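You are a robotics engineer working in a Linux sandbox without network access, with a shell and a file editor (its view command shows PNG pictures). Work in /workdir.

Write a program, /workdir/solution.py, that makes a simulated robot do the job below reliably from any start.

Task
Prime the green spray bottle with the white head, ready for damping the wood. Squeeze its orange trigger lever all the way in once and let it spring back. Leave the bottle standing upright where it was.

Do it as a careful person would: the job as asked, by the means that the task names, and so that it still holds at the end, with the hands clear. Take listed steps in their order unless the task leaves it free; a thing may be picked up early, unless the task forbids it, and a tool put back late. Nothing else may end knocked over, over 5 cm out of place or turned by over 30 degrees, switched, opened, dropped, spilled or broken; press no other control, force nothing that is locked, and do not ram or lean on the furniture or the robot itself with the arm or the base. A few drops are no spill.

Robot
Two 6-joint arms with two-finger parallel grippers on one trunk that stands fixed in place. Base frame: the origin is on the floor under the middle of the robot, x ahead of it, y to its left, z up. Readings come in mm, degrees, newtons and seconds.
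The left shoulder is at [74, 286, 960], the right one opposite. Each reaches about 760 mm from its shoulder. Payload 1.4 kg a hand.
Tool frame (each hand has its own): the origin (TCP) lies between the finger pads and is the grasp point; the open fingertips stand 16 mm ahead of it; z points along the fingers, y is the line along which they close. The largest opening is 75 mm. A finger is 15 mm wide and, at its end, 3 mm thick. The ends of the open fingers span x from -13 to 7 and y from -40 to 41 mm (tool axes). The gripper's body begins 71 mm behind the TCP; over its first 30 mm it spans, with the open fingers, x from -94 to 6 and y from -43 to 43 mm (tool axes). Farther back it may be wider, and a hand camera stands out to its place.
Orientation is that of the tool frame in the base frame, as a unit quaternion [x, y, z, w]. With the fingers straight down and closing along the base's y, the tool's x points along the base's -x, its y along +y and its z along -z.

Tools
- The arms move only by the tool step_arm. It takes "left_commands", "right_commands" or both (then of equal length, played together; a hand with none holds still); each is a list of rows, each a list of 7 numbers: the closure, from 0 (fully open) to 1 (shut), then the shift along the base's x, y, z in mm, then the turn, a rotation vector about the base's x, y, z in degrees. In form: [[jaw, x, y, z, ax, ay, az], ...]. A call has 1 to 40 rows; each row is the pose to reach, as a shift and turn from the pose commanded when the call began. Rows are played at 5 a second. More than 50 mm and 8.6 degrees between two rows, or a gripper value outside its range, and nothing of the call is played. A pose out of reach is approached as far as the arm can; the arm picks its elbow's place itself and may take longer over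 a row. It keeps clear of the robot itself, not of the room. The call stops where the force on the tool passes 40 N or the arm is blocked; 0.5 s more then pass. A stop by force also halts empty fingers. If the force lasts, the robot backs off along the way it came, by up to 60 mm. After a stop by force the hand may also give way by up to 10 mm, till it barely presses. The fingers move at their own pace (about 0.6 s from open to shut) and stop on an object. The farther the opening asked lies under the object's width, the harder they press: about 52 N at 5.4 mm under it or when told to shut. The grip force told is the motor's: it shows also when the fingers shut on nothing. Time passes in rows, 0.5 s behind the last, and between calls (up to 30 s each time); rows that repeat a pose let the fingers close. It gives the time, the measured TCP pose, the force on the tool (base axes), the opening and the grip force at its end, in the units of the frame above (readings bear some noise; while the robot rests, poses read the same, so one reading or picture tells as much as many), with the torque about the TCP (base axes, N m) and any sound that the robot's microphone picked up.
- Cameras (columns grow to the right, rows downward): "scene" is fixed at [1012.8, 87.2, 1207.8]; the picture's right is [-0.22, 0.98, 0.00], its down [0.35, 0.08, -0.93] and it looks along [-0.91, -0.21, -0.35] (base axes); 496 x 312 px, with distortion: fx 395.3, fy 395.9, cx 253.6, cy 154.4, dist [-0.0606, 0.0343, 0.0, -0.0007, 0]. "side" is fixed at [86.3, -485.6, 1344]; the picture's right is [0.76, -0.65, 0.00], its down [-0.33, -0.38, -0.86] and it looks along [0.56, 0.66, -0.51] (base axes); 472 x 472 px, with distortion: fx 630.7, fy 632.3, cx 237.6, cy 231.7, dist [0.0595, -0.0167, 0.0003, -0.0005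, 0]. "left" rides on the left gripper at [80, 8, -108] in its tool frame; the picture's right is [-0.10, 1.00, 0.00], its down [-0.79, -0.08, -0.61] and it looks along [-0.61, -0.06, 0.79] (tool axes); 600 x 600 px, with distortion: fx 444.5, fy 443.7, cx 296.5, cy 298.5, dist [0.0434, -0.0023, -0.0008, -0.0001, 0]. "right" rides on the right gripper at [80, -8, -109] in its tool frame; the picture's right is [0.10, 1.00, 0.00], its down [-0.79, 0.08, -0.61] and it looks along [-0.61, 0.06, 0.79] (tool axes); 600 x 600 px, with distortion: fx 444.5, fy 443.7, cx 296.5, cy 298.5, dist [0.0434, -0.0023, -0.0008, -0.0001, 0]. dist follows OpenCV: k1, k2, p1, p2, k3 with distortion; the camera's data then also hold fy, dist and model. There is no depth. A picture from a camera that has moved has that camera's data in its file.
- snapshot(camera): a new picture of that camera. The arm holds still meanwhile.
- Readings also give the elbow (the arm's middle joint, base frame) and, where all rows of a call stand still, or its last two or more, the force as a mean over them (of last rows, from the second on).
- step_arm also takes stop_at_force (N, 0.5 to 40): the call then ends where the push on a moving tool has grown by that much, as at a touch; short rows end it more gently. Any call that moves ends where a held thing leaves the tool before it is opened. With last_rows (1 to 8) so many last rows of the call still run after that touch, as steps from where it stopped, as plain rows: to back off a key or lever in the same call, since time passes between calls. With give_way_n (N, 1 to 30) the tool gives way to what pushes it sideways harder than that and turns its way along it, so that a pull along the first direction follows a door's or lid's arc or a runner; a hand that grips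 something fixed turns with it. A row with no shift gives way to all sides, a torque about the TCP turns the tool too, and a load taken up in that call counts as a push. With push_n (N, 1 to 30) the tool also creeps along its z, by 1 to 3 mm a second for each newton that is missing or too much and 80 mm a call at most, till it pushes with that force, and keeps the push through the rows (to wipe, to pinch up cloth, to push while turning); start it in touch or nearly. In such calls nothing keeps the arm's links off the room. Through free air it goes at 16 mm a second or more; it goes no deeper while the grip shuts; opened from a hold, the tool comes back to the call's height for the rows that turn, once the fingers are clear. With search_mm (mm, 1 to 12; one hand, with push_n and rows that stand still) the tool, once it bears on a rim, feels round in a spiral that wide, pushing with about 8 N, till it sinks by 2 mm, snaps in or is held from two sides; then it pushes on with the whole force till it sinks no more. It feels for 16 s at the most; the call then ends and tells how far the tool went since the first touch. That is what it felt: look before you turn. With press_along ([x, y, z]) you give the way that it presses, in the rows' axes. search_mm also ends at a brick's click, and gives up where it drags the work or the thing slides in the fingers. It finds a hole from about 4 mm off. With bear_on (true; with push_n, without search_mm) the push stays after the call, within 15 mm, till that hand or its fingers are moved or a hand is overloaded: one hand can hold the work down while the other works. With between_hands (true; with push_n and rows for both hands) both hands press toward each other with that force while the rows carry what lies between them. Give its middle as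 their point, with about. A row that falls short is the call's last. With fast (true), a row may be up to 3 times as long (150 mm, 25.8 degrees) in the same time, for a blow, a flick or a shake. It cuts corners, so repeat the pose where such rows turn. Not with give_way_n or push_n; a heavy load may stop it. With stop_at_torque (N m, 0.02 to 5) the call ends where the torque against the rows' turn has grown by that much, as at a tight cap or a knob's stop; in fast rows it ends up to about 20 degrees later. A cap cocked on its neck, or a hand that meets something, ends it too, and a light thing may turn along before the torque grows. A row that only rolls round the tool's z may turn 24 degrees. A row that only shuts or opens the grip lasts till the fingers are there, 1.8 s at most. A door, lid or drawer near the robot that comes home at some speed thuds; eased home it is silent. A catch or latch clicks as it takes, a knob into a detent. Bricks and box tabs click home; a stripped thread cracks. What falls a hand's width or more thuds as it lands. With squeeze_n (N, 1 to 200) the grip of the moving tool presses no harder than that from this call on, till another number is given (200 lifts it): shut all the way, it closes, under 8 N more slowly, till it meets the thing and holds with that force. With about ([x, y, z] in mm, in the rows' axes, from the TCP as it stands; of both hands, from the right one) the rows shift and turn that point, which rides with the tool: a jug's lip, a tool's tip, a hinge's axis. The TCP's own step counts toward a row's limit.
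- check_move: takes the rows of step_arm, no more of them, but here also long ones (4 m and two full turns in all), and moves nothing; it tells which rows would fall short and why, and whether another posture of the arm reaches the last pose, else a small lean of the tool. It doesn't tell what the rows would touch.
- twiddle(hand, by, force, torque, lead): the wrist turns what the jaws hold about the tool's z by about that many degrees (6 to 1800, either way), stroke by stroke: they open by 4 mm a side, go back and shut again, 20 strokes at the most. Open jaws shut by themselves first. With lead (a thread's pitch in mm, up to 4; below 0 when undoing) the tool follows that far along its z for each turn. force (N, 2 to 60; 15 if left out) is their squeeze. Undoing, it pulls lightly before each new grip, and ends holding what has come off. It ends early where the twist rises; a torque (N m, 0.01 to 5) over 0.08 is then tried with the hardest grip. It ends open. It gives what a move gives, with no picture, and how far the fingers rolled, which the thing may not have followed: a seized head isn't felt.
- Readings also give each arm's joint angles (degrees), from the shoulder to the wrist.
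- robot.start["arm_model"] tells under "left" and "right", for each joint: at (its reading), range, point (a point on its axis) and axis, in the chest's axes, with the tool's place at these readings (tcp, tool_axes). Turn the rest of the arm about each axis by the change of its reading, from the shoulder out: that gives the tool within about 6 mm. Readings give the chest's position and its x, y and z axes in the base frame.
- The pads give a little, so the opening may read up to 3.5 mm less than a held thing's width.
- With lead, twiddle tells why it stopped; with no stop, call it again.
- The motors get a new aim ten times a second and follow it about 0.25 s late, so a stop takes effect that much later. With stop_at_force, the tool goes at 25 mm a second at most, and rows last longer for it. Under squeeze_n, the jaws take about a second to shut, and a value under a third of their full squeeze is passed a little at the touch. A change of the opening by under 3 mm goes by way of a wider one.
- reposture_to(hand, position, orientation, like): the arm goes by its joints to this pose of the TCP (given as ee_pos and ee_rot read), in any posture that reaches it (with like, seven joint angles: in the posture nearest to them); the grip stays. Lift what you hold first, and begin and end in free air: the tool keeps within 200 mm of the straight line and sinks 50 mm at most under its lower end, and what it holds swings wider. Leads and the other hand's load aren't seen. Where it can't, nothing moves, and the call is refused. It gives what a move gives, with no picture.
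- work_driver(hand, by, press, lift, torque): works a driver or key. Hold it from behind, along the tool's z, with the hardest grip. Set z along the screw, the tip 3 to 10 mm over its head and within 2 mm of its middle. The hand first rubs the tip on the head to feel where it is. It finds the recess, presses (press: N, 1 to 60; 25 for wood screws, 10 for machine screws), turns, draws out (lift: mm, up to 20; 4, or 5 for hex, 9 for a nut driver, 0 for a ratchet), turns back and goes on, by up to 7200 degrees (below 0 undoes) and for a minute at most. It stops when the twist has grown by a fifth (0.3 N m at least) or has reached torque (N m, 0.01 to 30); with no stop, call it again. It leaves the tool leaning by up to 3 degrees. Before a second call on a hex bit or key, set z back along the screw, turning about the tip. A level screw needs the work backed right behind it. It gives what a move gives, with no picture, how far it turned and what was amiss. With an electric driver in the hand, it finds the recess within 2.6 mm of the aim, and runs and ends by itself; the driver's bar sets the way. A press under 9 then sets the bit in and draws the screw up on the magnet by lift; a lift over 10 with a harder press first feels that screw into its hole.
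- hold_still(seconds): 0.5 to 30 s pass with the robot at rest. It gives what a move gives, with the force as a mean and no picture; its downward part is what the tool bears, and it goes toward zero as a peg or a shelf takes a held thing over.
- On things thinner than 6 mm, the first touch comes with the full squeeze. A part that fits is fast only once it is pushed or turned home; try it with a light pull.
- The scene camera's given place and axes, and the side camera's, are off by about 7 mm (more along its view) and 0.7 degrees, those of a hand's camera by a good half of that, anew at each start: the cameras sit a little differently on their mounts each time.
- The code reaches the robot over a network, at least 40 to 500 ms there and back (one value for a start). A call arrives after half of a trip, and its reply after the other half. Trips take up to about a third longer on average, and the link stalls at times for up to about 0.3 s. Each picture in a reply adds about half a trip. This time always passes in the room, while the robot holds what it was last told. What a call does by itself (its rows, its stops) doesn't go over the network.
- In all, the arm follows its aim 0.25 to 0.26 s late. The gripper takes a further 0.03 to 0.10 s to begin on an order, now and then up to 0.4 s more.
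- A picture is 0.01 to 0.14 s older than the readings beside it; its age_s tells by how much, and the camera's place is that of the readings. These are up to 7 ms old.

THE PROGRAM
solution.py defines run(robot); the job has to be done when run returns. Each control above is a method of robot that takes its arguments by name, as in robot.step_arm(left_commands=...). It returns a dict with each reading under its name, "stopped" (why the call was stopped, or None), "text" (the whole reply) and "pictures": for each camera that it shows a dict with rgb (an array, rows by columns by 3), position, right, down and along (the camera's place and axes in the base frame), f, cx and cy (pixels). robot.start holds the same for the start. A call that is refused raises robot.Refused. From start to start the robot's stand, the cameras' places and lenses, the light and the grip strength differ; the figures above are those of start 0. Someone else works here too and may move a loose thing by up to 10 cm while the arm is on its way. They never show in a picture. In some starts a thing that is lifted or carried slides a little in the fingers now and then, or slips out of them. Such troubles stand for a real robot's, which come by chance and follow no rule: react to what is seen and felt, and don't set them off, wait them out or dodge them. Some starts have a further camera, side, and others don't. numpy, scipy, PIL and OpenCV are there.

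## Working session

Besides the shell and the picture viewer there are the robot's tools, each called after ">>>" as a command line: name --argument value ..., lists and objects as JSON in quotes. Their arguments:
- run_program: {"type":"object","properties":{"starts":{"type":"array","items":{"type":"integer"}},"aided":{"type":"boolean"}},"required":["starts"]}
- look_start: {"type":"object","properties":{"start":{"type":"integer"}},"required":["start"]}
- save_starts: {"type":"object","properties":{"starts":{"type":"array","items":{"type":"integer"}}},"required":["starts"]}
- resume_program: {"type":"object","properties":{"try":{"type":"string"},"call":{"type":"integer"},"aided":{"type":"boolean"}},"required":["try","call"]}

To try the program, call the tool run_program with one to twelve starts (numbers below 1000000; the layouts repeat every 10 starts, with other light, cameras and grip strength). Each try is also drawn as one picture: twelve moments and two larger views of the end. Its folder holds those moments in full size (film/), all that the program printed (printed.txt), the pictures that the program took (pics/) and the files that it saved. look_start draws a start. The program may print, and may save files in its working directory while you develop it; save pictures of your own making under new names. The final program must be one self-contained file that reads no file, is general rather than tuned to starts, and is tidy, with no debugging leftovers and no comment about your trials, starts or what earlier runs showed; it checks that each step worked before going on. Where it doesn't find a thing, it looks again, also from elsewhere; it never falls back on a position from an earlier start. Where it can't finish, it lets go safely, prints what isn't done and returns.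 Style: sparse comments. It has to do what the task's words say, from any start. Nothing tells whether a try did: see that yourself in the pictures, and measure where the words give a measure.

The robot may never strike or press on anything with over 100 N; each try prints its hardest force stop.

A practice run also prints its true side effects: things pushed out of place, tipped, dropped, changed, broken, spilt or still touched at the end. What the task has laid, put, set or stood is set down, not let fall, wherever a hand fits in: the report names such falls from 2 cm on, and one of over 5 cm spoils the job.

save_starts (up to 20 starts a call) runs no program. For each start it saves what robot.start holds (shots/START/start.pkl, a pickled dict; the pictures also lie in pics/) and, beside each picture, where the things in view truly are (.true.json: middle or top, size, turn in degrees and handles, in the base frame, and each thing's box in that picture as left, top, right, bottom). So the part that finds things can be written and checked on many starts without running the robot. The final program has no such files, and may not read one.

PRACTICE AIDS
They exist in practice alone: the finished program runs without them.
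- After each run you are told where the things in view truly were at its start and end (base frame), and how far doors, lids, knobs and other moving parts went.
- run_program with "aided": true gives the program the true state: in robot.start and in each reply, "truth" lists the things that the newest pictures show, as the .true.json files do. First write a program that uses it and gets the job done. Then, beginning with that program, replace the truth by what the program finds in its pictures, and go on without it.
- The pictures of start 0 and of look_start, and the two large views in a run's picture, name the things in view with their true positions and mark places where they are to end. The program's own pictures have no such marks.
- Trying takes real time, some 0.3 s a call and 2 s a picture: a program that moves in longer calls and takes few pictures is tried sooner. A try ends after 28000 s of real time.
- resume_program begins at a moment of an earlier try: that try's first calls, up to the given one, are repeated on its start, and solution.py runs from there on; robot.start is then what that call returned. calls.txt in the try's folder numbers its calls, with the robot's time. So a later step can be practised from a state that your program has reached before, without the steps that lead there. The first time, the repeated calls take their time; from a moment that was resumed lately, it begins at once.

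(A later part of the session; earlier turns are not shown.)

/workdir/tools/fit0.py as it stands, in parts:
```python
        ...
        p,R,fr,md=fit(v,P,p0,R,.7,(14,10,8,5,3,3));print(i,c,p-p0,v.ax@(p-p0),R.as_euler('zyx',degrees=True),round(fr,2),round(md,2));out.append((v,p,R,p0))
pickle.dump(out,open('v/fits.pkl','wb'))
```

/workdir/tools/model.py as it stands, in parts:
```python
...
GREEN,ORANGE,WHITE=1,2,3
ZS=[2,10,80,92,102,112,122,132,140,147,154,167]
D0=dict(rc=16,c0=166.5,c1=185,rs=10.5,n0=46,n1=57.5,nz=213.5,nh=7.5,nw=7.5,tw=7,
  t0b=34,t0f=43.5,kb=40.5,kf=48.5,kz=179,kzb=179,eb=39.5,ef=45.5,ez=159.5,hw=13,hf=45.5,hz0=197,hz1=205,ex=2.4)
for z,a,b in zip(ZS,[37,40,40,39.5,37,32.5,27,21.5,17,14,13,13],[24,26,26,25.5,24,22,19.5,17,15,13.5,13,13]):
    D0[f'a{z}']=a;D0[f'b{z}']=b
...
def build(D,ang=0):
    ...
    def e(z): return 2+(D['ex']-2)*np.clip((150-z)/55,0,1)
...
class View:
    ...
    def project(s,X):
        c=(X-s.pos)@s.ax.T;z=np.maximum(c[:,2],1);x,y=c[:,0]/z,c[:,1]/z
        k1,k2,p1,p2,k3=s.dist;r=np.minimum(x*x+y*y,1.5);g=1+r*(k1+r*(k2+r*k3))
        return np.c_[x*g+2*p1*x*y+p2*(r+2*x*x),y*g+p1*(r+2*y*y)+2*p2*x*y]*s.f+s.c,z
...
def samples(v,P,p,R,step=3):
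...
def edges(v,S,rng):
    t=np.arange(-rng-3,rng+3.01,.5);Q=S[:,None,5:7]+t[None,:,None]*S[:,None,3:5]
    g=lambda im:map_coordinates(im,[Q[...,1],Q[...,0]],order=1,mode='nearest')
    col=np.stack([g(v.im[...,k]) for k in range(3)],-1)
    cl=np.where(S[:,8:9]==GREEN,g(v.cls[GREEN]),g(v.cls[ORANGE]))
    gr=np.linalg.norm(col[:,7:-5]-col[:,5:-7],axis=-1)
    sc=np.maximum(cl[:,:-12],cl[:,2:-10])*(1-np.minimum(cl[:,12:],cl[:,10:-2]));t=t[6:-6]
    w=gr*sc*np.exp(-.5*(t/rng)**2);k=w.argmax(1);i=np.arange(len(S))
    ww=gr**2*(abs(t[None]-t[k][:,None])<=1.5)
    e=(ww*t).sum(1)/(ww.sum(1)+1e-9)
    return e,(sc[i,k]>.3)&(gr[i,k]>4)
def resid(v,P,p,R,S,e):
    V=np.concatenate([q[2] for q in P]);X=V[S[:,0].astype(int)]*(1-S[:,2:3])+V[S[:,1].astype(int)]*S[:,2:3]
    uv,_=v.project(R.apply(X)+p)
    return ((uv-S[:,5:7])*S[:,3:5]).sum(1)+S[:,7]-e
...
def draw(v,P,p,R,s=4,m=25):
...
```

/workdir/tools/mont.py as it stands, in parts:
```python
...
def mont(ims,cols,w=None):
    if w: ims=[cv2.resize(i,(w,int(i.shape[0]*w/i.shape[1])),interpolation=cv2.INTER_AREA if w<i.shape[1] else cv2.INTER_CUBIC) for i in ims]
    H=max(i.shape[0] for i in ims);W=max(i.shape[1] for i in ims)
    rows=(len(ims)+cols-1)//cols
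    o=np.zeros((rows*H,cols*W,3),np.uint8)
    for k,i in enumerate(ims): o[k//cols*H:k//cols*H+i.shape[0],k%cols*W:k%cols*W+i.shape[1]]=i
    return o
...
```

View /workdir/v/a.png

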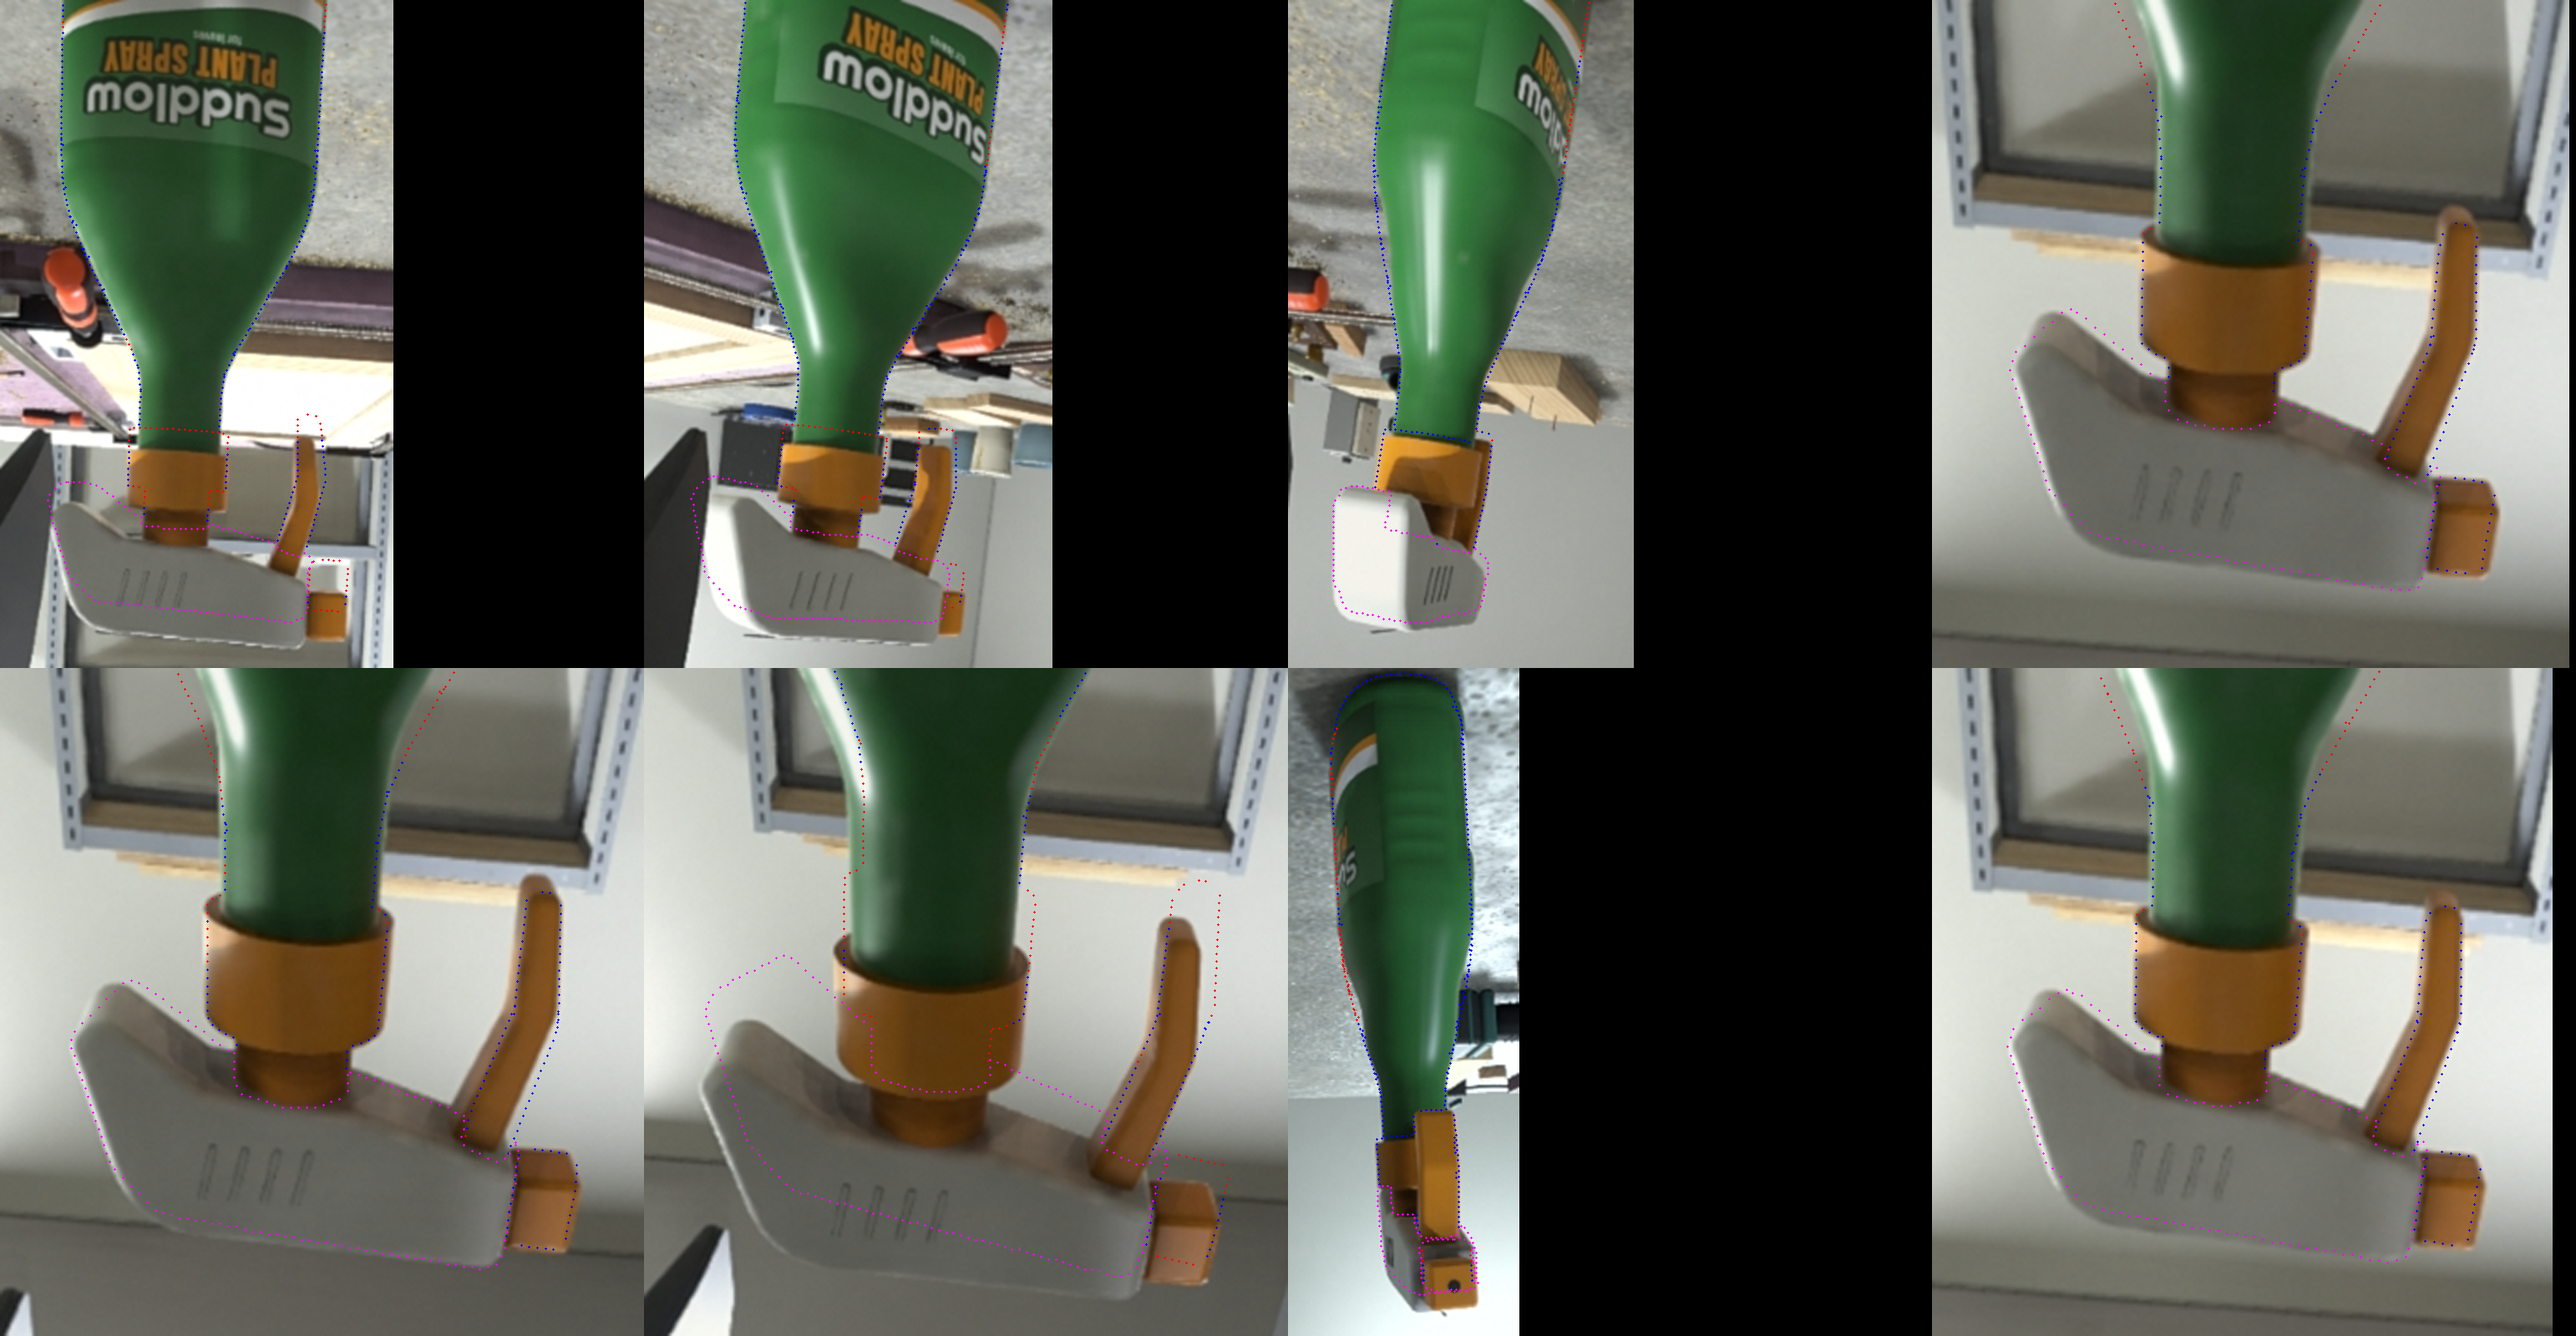

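```bash
cd /workdir; export OMP_NUM_THREADS=1 OPENBLAS_NUM_THREADS=1
python3 - <<'E'
import re
s=open('tools/model.py').read()
s=s.replace("ZS=[2,10,80,92,102,112,122,132,140,147,154,167]","ZS=[1,8,75,87,97,107,117,127,135,141,148,167]")
s=s.replace("[37,40,40,39.5,37,32.5,27,21.5,17,14,13,13],[24,26,26,25.5,24,22,19.5,17,15,13.5,13,13]","[37,40,40,39.5,37,32,26.5,21,16.5,14,13,13],[24,26,26,25.5,24,22,19.5,17,15,13.5,13,13]")
s=s.replace("sc=np.maximum(cl[:,:-12],cl[:,2:-10])*","sc=np.maximum(np.maximum(cl[:,:-12],cl[:,2:-10]),cl[:,4:-8])*")
open('tools/model.py','w').write(s)
E
python3 tools/fit0.py | head -8
cat > tools/joint.py <<'E'
import sys;sys.path.insert(0,'tools')
from model import *;from mont import mont
np.set_printoptions(precision=1,suppress=True,linewidth=200)
F=[list(f) for f in pickle.load(open('v/fits.pkl','rb')) if isinstance(f[3],str) or np.linalg.norm(f[1]-f[3])<40]
D=dict(D0);keys=[k for k in D if k not in('hw','hf','hz0','hz1')]
yoff=0
for rng in (8,6,5,4,3,3,3,2.5):
    P=build(D);Ps=[build({**D,k:D[k]+.02}) for k in keys];nk=len(keys)+1;N=nk+6*len(F)
    H=np.zeros((N,N));g=np.zeros(N);med=[]
    def add(idx,J,r):
        H[np.ix_(idx,idx)]+=J.T@J;g[idx]+=J.T@r
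    for j,(v,p,R,p0) in enumerate(F):
        S,_=samples(v,P,p,R);e,ok=edges(v,S,rng);S,e=S[ok],e[ok];r=resid(v,P,p,R,S,e)
        J=[(resid(v,Q,p,R,S,e)-r)/.02 for Q in Ps]+[0*r]
        J+=[(resid(v,P,p+d*.01,R,S,e)-r)/.01 for d in np.eye(3)]+[(resid(v,P,p,Rot.from_rotvec(d*.01,degrees=True)*R,S,e)-r)/.01 for d in np.eye(3)]
        w=1/np.sqrt(1+(r/(rng/4))**2);med.append(np.median(abs(r)))
        w*=1 if isinstance(p0,str) else .6
        idx=np.r_[:nk,nk+6*j:nk+6*j+6];add(idx,np.array(J).T*w[:,None],r*w)
        b=nk+6*j;rv=(R*Rot.from_euler('z',-90,degrees=True)).as_rotvec(degrees=True)
        if isinstance(p0,str): add(np.r_[b+3:b+6],np.eye(3)*.5,rv*.5)
        else:
            add(np.r_[b+3:b+6],np.eye(3)*6,rv*6)
            add(np.r_[nk-1,b:b+3],np.c_[[0,-1,0],np.eye(3)]*.6,(p-p0-[0,yoff,0])*.6)
    for i,k in enumerate(keys):
        s=10 if k=='ex' else .4
        add([i],np.array([[s]]),np.array([(D[k]-D0[k])*s]))
    x=-np.linalg.solve(H,g)
    for i,k in enumerate(keys): D[k]+=x[i]
    yoff+=x[nk-1]
    for j,f in enumerate(F):
        b=nk+6*j;f[1]=f[1]+x[b:b+3];f[2]=Rot.from_rotvec(x[b+3:b+6],degrees=True)*f[2]
    print(rng,np.round(np.mean(med),2),np.round(med[:8],2),yoff)
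print({k:round(float(v),1) for k,v in D.items()})
P=build(D)
for v,p,R,p0 in F[:8]: print(p+R.apply([0,0,175]),R.as_euler('zyx',degrees=True))
E=np.array([v.ax@(p-p0) for v,p,R,p0 in F[8:]]);print(E.mean(0),E.std(0),np.mean([p-p0 for v,p,R,p0 in F[8:]],0))
cv2.imwrite('v/a.png',mont([draw(v,P,p,R) for v,p,R,p0 in F[:7]+F[24:25]],4,None))
pickle.dump(D,open('v/D.pkl','wb'))
E
time python3 tools/joint.py
```

```text
level0 [ 569.7 -113.3  954.3] [103.3   5.8  -1.1] 0.94 0.45
level35 [ 565.7 -114.1  948.4] [84.8  5.9 -0.7] 0.93 0.5
level70 [ 565.9 -115.   956.5] [85.7  5.  -0.8] 0.87 0.46
s150 [ 585.3 -106.2  949.3] [100.3  -0.   -0.5] 0.92 0.69
s100 [ 584.1 -106.3  949.9] [98.4  0.4 -0.3] 0.83 0.71
s65 [ 586.8 -105.3  947.6] [102.9  -4.6   1.4] 0.75 1.15
l1 [ 566.9 -114.3  976.5] [89.4 -2.1 -2.5] 0.8 0.59
half [ 585.  -106.2  949.5] [100.7  -0.1  -0.7] 0.9 0.62
8 0.6 [0.5 0.6 0.5 0.8 0.8 1.7 0.7 0.8] -0.730304801259405
6 0.47 [0.6 0.4 0.3 0.8 0.5 1.4 0.6 0.7] -0.4986524258281776
5 0.42 [0.5 0.3 0.3 0.5 0.4 1.1 0.5 0.5] -0.4188659823806189
4 0.39 [0.5 0.3 0.3 0.4 0.3 1.  0.3 0.4] -0.3753589147844842
3 0.38 [0.5 0.3 0.2 0.3 0.3 0.9 0.3 0.3] -0.335200172904496
3 0.38 [0.4 0.3 0.2 0.3 0.3 0.8 0.3 0.3] -0.31528782525997723
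3 0.38 [0.4 0.3 0.2 0.2 0.3 0.8 0.3 0.2] -0.3088902719194983
2.5 0.37 [0.4 0.3 0.2 0.2 0.3 0.7 0.2 0.2] -0.2856154619506868
{'rc': 16.1, 'c0': 166.2, 'c1': 184.5, 'rs': 10.7, 'n0': 44.4, 'n1': 57.4, 'nz': 216.8, 'nh': 7.6, 'nw': 7.9, 'tw': 6.9, 't0b': 32.7, 't0f': 40.5, 'kb': 40.1, 'kf': 46.5, 'kz': 178.7, 'kzb': 184.5, 'eb': 38.4, 'ef': 43.7, 'ez': 158.9, 'hw': 13.0, 'hf': 45.5, 'hz0': 197.0, 'hz1': 205.0, 'ex': 2.5, 'a1': 33.8, 'b1': 21.2, 'a8': 40.7, 'b8': 25.6, 'a75': 40.6, 'b75': 26.1, 'a87': 39.4, 'b87': 25.1, 'a97': 35.2, 'b97': 22.5, 'a107': 30.5, 'b107': 19.4, 'a117': 25.6, 'b117': 18.4, 'a127': 20.1, 'b127': 17.5, 'a135': 15.8, 'b135': 15.3, 'a141': 13.3, 'b141': 13.6, 'a148': 12.7, 'b148': 13.2, 'a167': 13.0, 'b167': 13.1}
[ 569.9 -113.2  955.5] [95.8  2.3 -1.2]
[ 570.3 -111.4  948.4] [87.8  4.6 -0.1]
[ 568.7 -109.1  956.1] [87.9  5.1 -0.3]
[ 577.4 -105.8  947.3] [90.3  2.5 -0.3]
[ 578.2 -105.9  947.9] [92.   3.9 -0.1]
[ 582.3 -104.9  947.5] [93.6 -2.6  1.3]
[ 566.6 -112.   976.7] [89.2 -2.1 -2. ]
[ 577.  -105.7  947.5] [89.7  2.1 -0.3]
[-0.7  1.1 -0.1] [4.5 3.8 1.4] [-0.4 -0.3 -0.8]
real	0m6.679s
user	0m6.282s
sys	0m0.370s
```

View /workdir/v/a.png

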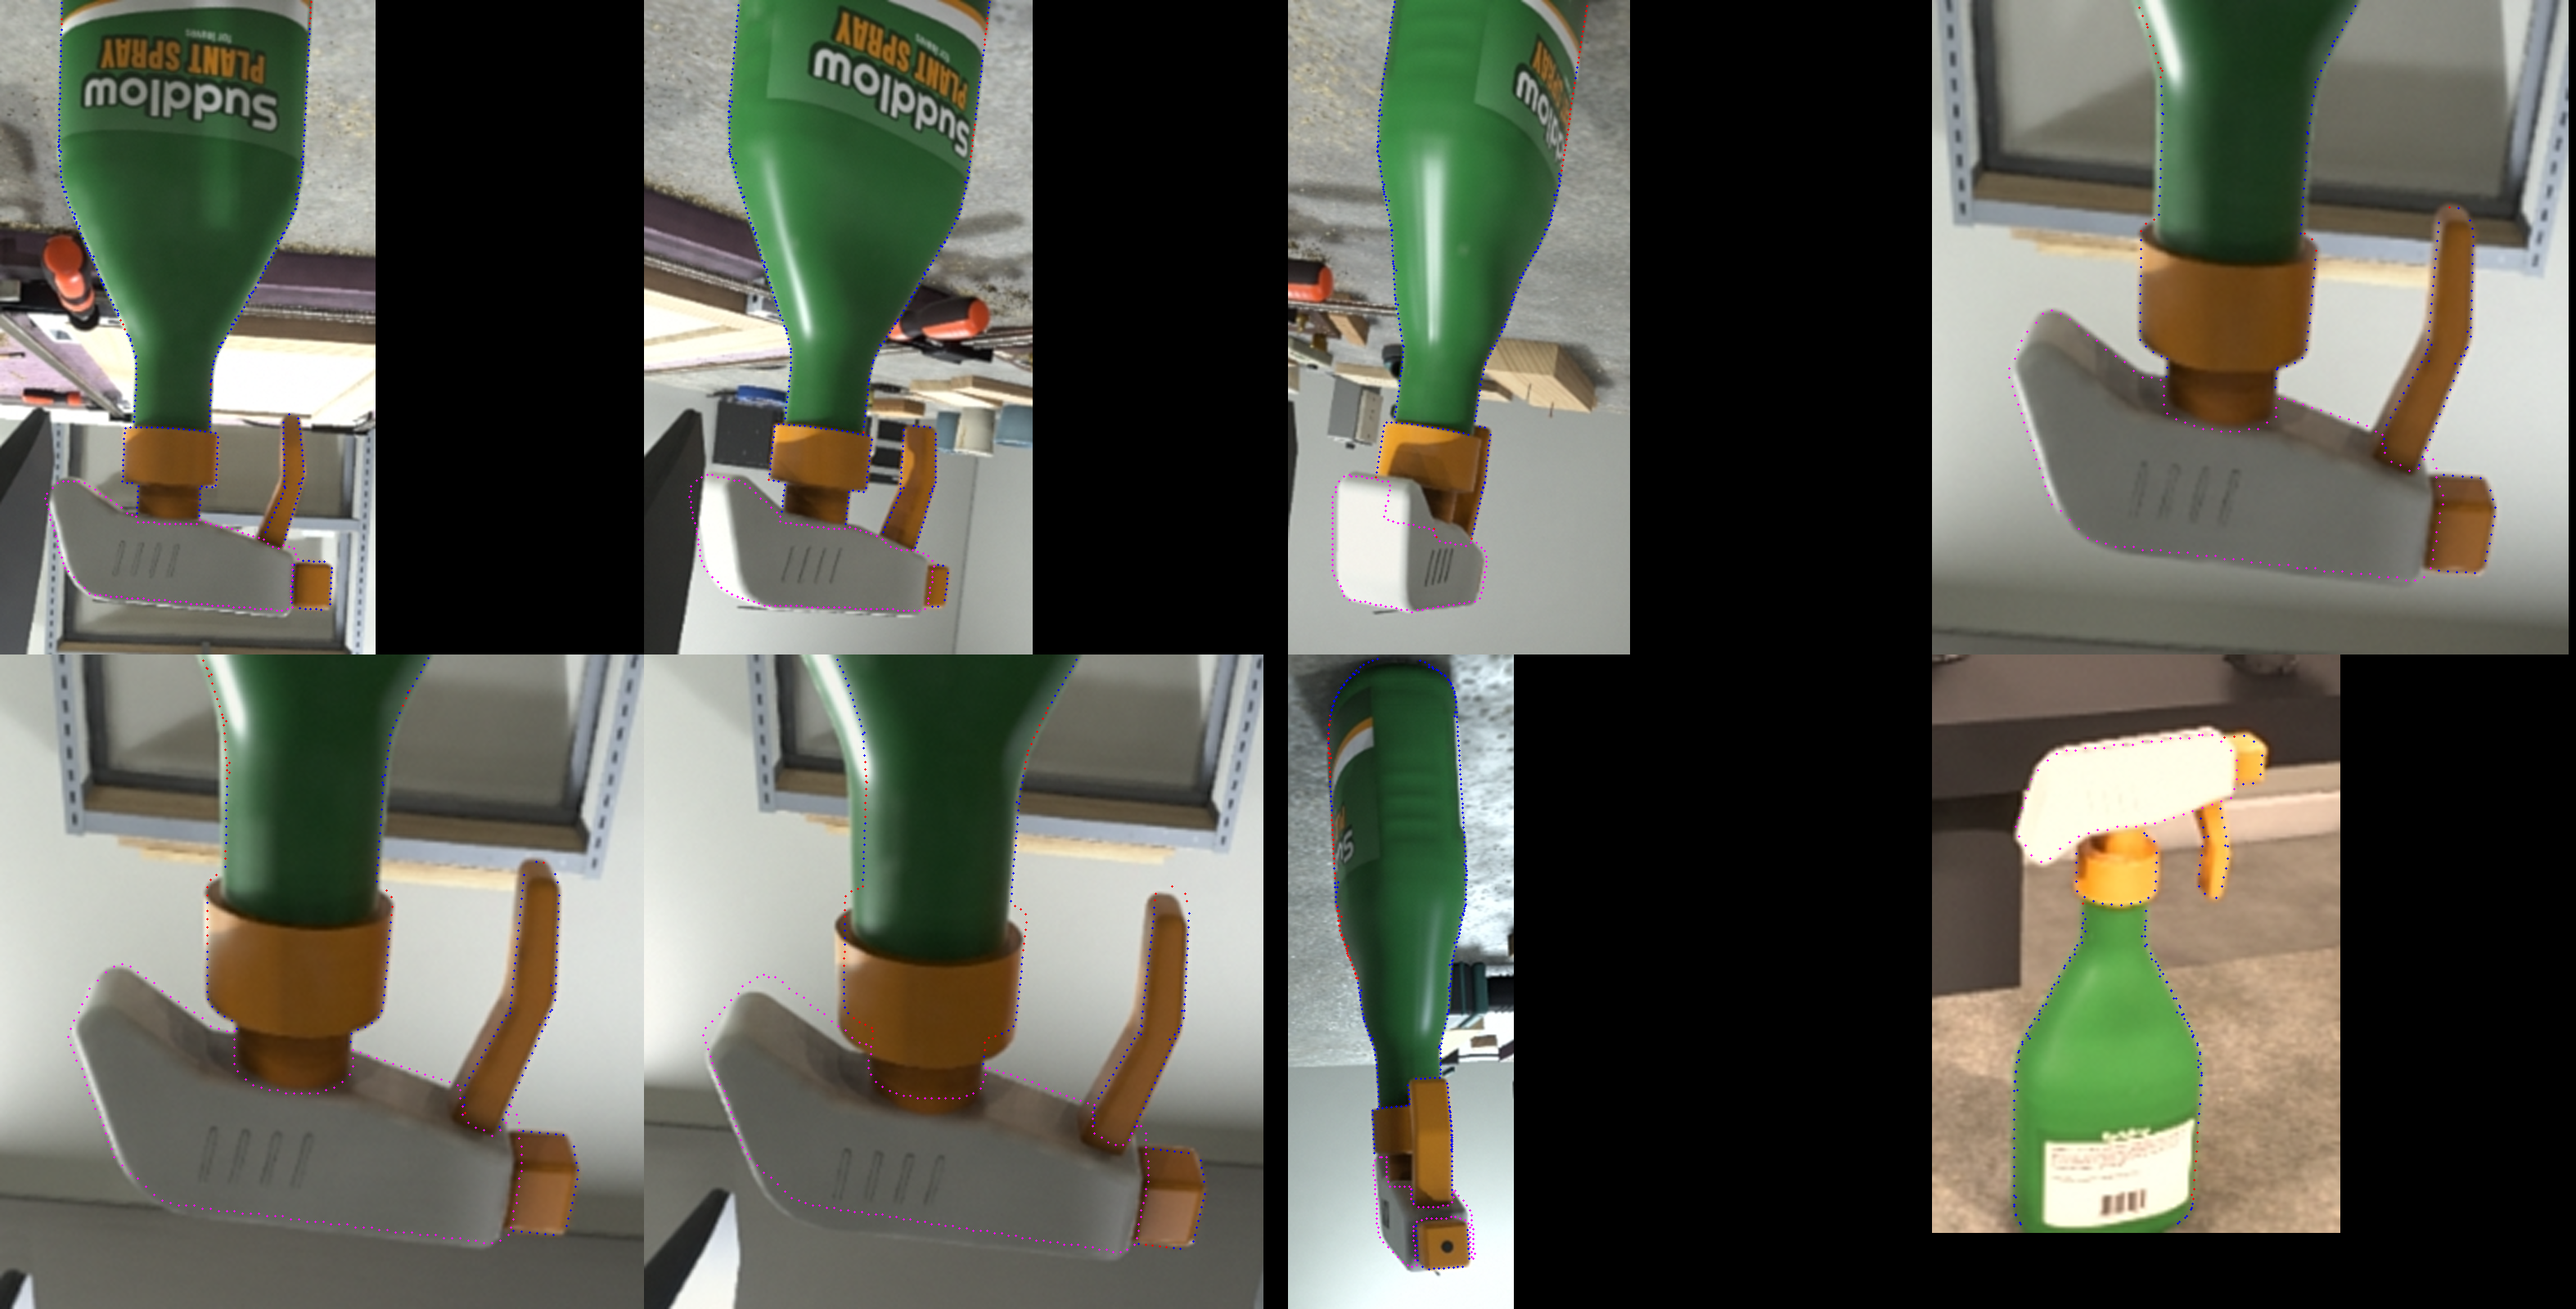

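```bash
cd /workdir; cat > tools/z3.py <<'E'
import cv2,json,numpy as np,sys,glob
sys.path.insert(0,'tools');from mont import mont
P='runs/002_start0/pics/'
fs=[P+f'{n:03d}_right.png' for n in (0,5,8,10,14,16)]
G=0
for f in fs:
    g=cv2.GaussianBlur(np.log(cv2.imread(f).astype(np.float32).mean(2)+10),(0,0),.7)
    G=G+np.minimum(np.hypot(cv2.Sobel(g,-1,1,0),cv2.Sobel(g,-1,0,1)),.8)
G=(G/G.max()*255).astype(np.uint8)
def cr(im,x0,y0,x1,y1,s):
    o=cv2.resize(im[y0:y1,x0:x1],None,fx=s,fy=s,interpolation=cv2.INTER_CUBIC)
    if o.ndim==2:o=cv2.cvtColor(o,cv2.COLOR_GRAY2BGR)
    for x in range(x0,x1,20): cv2.line(o,(int((x-x0+.5)*s),0),(int((x-x0+.5)*s),10),(0,0,255));cv2.putText(o,str(x),(int((x-x0)*s),24),0,.45,(0,0,255))
    for y in range(y0,y1,20): cv2.line(o,(0,int((y-y0+.5)*s)),(10,int((y-y0+.5)*s)),(0,0,255));cv2.putText(o,str(y),(12,int((y-y0)*s)+8),0,.45,(0,0,255))
    return o
im=cv2.imread(fs[3]);im=(255*(im/255.)**.6).astype(np.uint8)
cv2.imwrite('v/z.png',mont([cr(G,80,220,200,360,5),cr(G,380,240,500,380,5),cr(im,80,220,200,360,5),cr(im,380,240,500,380,5)],2))
E
python3 tools/z3.py
```

```text
(no output)
```

View /workdir/v/z.png

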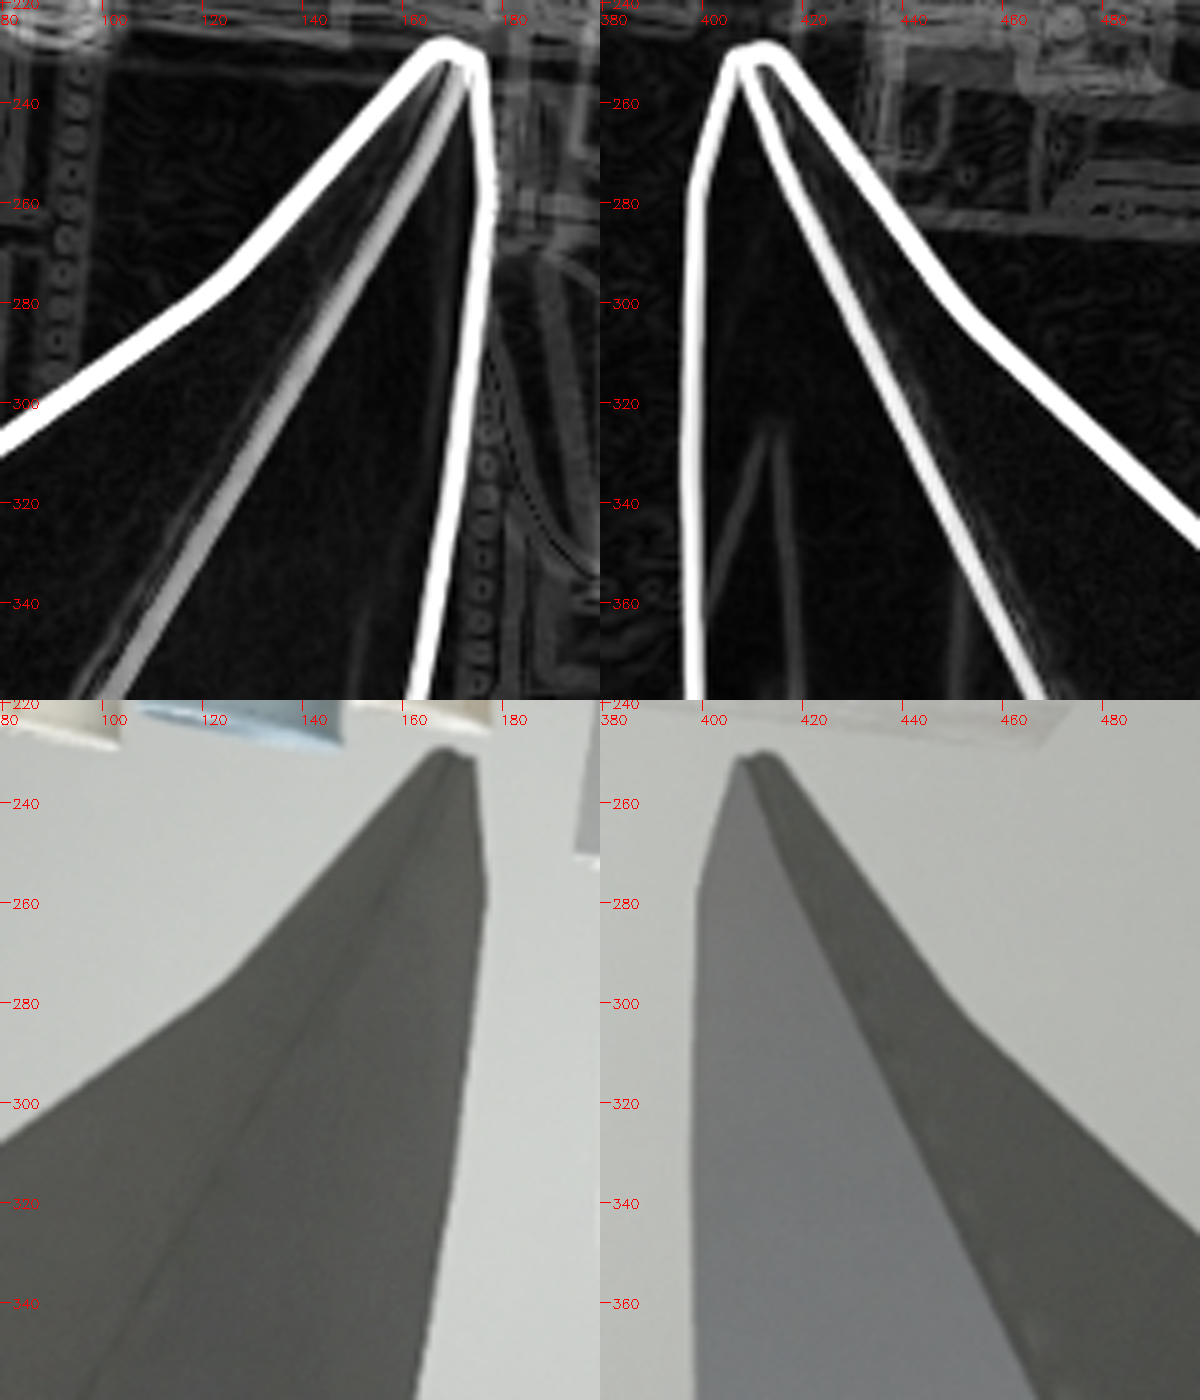

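```bash
cd /workdir; export OMP_NUM_THREADS=1 OPENBLAS_NUM_THREADS=1; cat > tools/fing.py <<'E'
import sys;sys.path.insert(0,'tools')
from model import *
from scipy.optimize import least_squares
np.set_printoptions(precision=1,suppress=True,linewidth=200)
L=np.array([(124.5,275.5),(165.5,230),(174.5,231.3),(177,257),(170.5,320)]);Rr=np.array([(451.5,301),(415.5,251),(406.7,251.3),(398.8,277),(397.8,340)])
def match(rgb,poly):
    g=cv2.GaussianBlur(np.log(rgb.astype(np.float32).mean(2)+10),(0,0),.8);gx,gy=cv2.Sobel(g,-1,1,0),cv2.Sobel(g,-1,0,1)
    q=[];n=[]
    for a,b in zip(poly,poly[1:]):
        l=np.linalg.norm(b-a)
        for t in np.arange(1,l,2): q.append(a+(b-a)*t/l);n.append(np.array([(b-a)[1],-(b-a)[0]])/l)
    q=np.array(q);n=np.array(n);best=np.zeros(2)
    for r,s in((26,1),(1.5,.2)):
        sh=best+np.stack(np.meshgrid(*[np.arange(-r,r+.01,s)]*2),-1).reshape(-1,2);Q=(q[None]+sh[:,None]).transpose(2,0,1)[::-1]
        d=abs(map_coordinates(gx,Q,order=1)*n[:,0]+map_coordinates(gy,Q,order=1)*n[:,1]);sc=np.sqrt(d).mean(1);best=sh[sc.argmax()]
    return best,sc.max()
obs=[]
for i in range(20):
    d=pickle.load(open(f'shots/{i}/start.pkl','rb'))
    for h in('right','left'):
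        v=View(d['pictures'][h]);R=Rot.from_quat(d[h+'_ee_rot']);v.pos=R.inv().apply(v.pos-d[h+'_ee_pos']);v.ax=v.ax@R.as_matrix()
        a,b=(L,Rr) if h=='right' else (Rr*[-1,1]+[593,0],L*[-1,1]+[593,0])
        (s1,c1),(s2,c2)=match(v.rgb,a),match(v.rgb,b);print(i,h,s1,s2,round(c1,2),round(c2,2),v.pos)
        if np.linalg.norm(s1-s2)<12:obs.append((v,a+s1,b+s2))
def pts(x): return np.array([[x[4],x[0],x[1]],[x[4],x[2],x[3]],[x[4],37.55,x[5]],[x[6],37.55,x[7]],[x[8],37.55,x[9]]])
def f(x):
    P=pts(x);return np.concatenate([np.r_[v.project(P*[1,-1,1])[0]-a,v.project(P)[0]-b].ravel() for v,a,b in obs])
r=least_squares(f,[44,0,40,16,7,16,-7,16,-20,0]);print(pts(r.x),len(obs),f(r.x).std());print(f(r.x).reshape(len(obs),10,2).mean(0).T)
P=pts(r.x)
O=[]
for v,a,b in obs:
    q=least_squares(lambda t:np.r_[v.project(P*[1,-1,1]+t)[0]-a,v.project(P+t)[0]-b].ravel(),[0,0,0]);O.append([*q.x,q.fun.std()])
O=np.array(O);print(O.T,O.std(0))
E
python3 tools/fing.py
```

```text
0 right [-0.1 -0.1] [-0.1  0.1] 1.57 1.78 [  80.4   -8.9 -108.8]
0 left [13.9 -0.3] [-0.5 -3.9] 1.42 1.43 [  80.2    8.  -108.3]
1 right [14.5  7.5] [17.1  0.5] 0.72 1.06 [  80.    -8.8 -108.7]
1 left [-2.7 15.1] [ 9.9 16.1] 0.76 0.81 [  80.8    7.8 -109.5]
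2 right [19.1 11.1] [5.5 4.5] 1.28 1.66 [  78.2   -6.8 -106.1]
2 left [-3.5 27.5] [-6.5 27.5] 1.36 1.11 [  80.     8.  -109.3]
3 right [-2.1 -2.7] [-9.9 -1.5] 1.59 1.51 [  81.1   -7.8 -108.6]
3 left [-21.1   6.9] [-12.3  10.5] 1.42 1.42 [  80.4    8.2 -109.7]
4 right [ 6.3 15.9] [-8.3 18.3] 0.67 1.25 [  78.7   -8.6 -106.8]
4 left [ 2.1 -8.1] [-6.3 -7.3] 0.89 1.3 [  80.4    7.5 -109.1]
5 right [15.3 16.9] [13.1 11.9] 1.27 1.77 [  81.1   -8.9 -108.7]
5 left [-2.5  4.7] [-11.3   6.3] 1.32 1.17 [  80.9    8.  -109.4]
6 right [ 7.3 -2.5] [-0.7 -3.5] 1.36 1.65 [  81.4   -7.6 -108.6]
6 left [-4.3 10.9] [ 6.5 12.3] 1.55 1.64 [  80.3    8.  -109.5]
7 right [-0.7  9.3] [7.7 8.9] 0.96 1.07 [  79.1   -7.1 -108.8]
7 left [-1.7  1.7] [-9.5  3.5] 0.64 0.76 [  79.4    7.7 -109.4]
8 right [-4.5 -0.9] [12.7 -1.3] 1.41 1.49 [  80.8   -8.  -108.8]
8 left [ 1.7 -3.3] [ 6.1 -4.5] 1.55 1.48 [  80.2    8.1 -109.1]
9 right [0.5 2.1] [-6.3  4.1] 0.56 1.0 [  78.8   -7.8 -108.8]
9 left [-4.9 14.9] [-8.1 18.5] 0.51 0.62 [  80.3    7.5 -109.5]
10 right [18.1 -6.5] [26.5 -0.5] 1.43 1.15 [  79.9   -6.5 -108.6]
10 left [ 1.5 21.3] [-5.5 25.9] 1.38 1.28 [  79.8    8.3 -109.4]
11 right [ 9.5 24.7] [ 0.9 18.1] 0.71 1.24 [  79.6   -8.8 -108.6]
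11 left [5.1 7.1] [1.5 8.7] 1.0 0.96 [  80.3    7.4 -109.2]
12 right [21.3  9.5] [18.1  3.3] 1.25 1.74 [  78.9   -7.2 -108.7]
12 left [-2.3 -5.7] [12.3 -9.3] 1.46 1.31 [  79.7    7.4 -109.5]
13 right [  5.1 -11.3] [ 6.5 -9.9] 1.55 1.6 [  79.1   -7.2 -109. ]
13 left [-1.7  4.5] [-3.5  7.1] 1.33 1.32 [  79.8    7.7 -109.2]
14 right [15.5 21.5] [20.1 10.7] 0.79 0.97 [  79.    -8.5 -108.6]
14 left [-12.9  11.9] [-13.1  17.1] 0.73 0.84 [  79.5    6.8 -109.6]
15 right [10.1 10.7] [-2.3  7.5] 1.35 1.56 [  81.2   -9.1 -108.8]
15 left [1.9 1.5] [-6.7  2.9] 1.5 1.36 [  80.9    7.5 -109.6]
16 right [-7.3 -3.3] [-9.3 -2.1] 1.61 1.81 [  80.2   -6.4 -108.5]
16 left [-22.7  14.5] [-21.9  22.5] 1.48 1.23 [  79.8    8.4 -109.6]
17 right [-5.5 27.5] [-3.9 26.1] 0.97 0.95 [  78.7   -8.  -108.5]
17 left [-8.1  5.1] [-9.1  6.7] 0.69 0.8 [  79.6    7.4 -109.5]
18 right [6.1 1.5] [5.1 0.7] 1.46 1.96 [  79.2   -8.8 -108.7]
18 left [-14.9 -15.9] [ -8.3 -13.5] 1.02 1.44 [  82.1    7.2 -108. ]
19 right [2.9 1.5] [-2.9 -0.7] 0.78 1.25 [  79.3   -7.1 -108.5]
19 left [ -4.5 -12.3] [-9.5 -8.5] 0.65 0.97 [  80.6    8.  -108.5]
[[  4.7  45.8  -9.4]
 [  4.7  40.7  16.5]
 [  4.7  37.5  15.9]
 [ -5.4  37.5  15.9]
 [-19.9  37.5   0. ]] 33 10.30049365144765
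[[ 0.4  0.4  0.8  0.4  0.2  0.3  0.2 -0.2  0.3  0.5]
 [ 0.1  0.1  0.3  0.1  0.  -0.2 -0.2 -0.  -0.2 -0.2]]
[[ 2.1  1.9 -5.7  0.9  2.9  1.8 -0.9 -1.2  1.5  1.9  0.9 -1.7  3.9 -2.1 -3.1  5.6 -6.7 -6.4 -1.  -1.3  4.1 -0.4 -1.7 -1.9 -0.1  1.8 -2.  -5.9  0.1  0.7  9.5 -0.8  3.7]
 [-3.1  2.  -0.  -3.8 -2.7  1.5  2.1 -0.4 -0.7  2.3  0.2 -0.1  3.2 -2.7 -0.9  5.9  0.9 -0.6  2.1  4.9  0.1  0.9  3.  -3.6  0.6 -2.9 -4.7 -2.5 -1.1 -1.1 -1.7 -0.9  0.3]
 [ 0.8 -1.  -3.9  4.6 -5.4  5.5 -1.2  2.5  4.7 -6.4 -4.4  2.7 -0.7  2.9 -2.1 -2.3 -1.7  0.5  0.4  0.8  1.9 -0.1 -3.9 -2.8  3.2  2.5 -3.8 -4.6 -0.7  1.   1.6  3.4  5.2]
 [ 0.8  2.3  1.4  1.5  2.   1.3  1.6  1.1  1.1  1.7  1.4  1.   1.2  1.6  1.1  2.9  1.5  2.   0.6  2.2  1.3  0.8  3.7  1.7  1.1  1.2  2.7  1.3  0.8  0.7  1.7  0.9  1.5]] [3.4 2.4 3.2 0.7]
```

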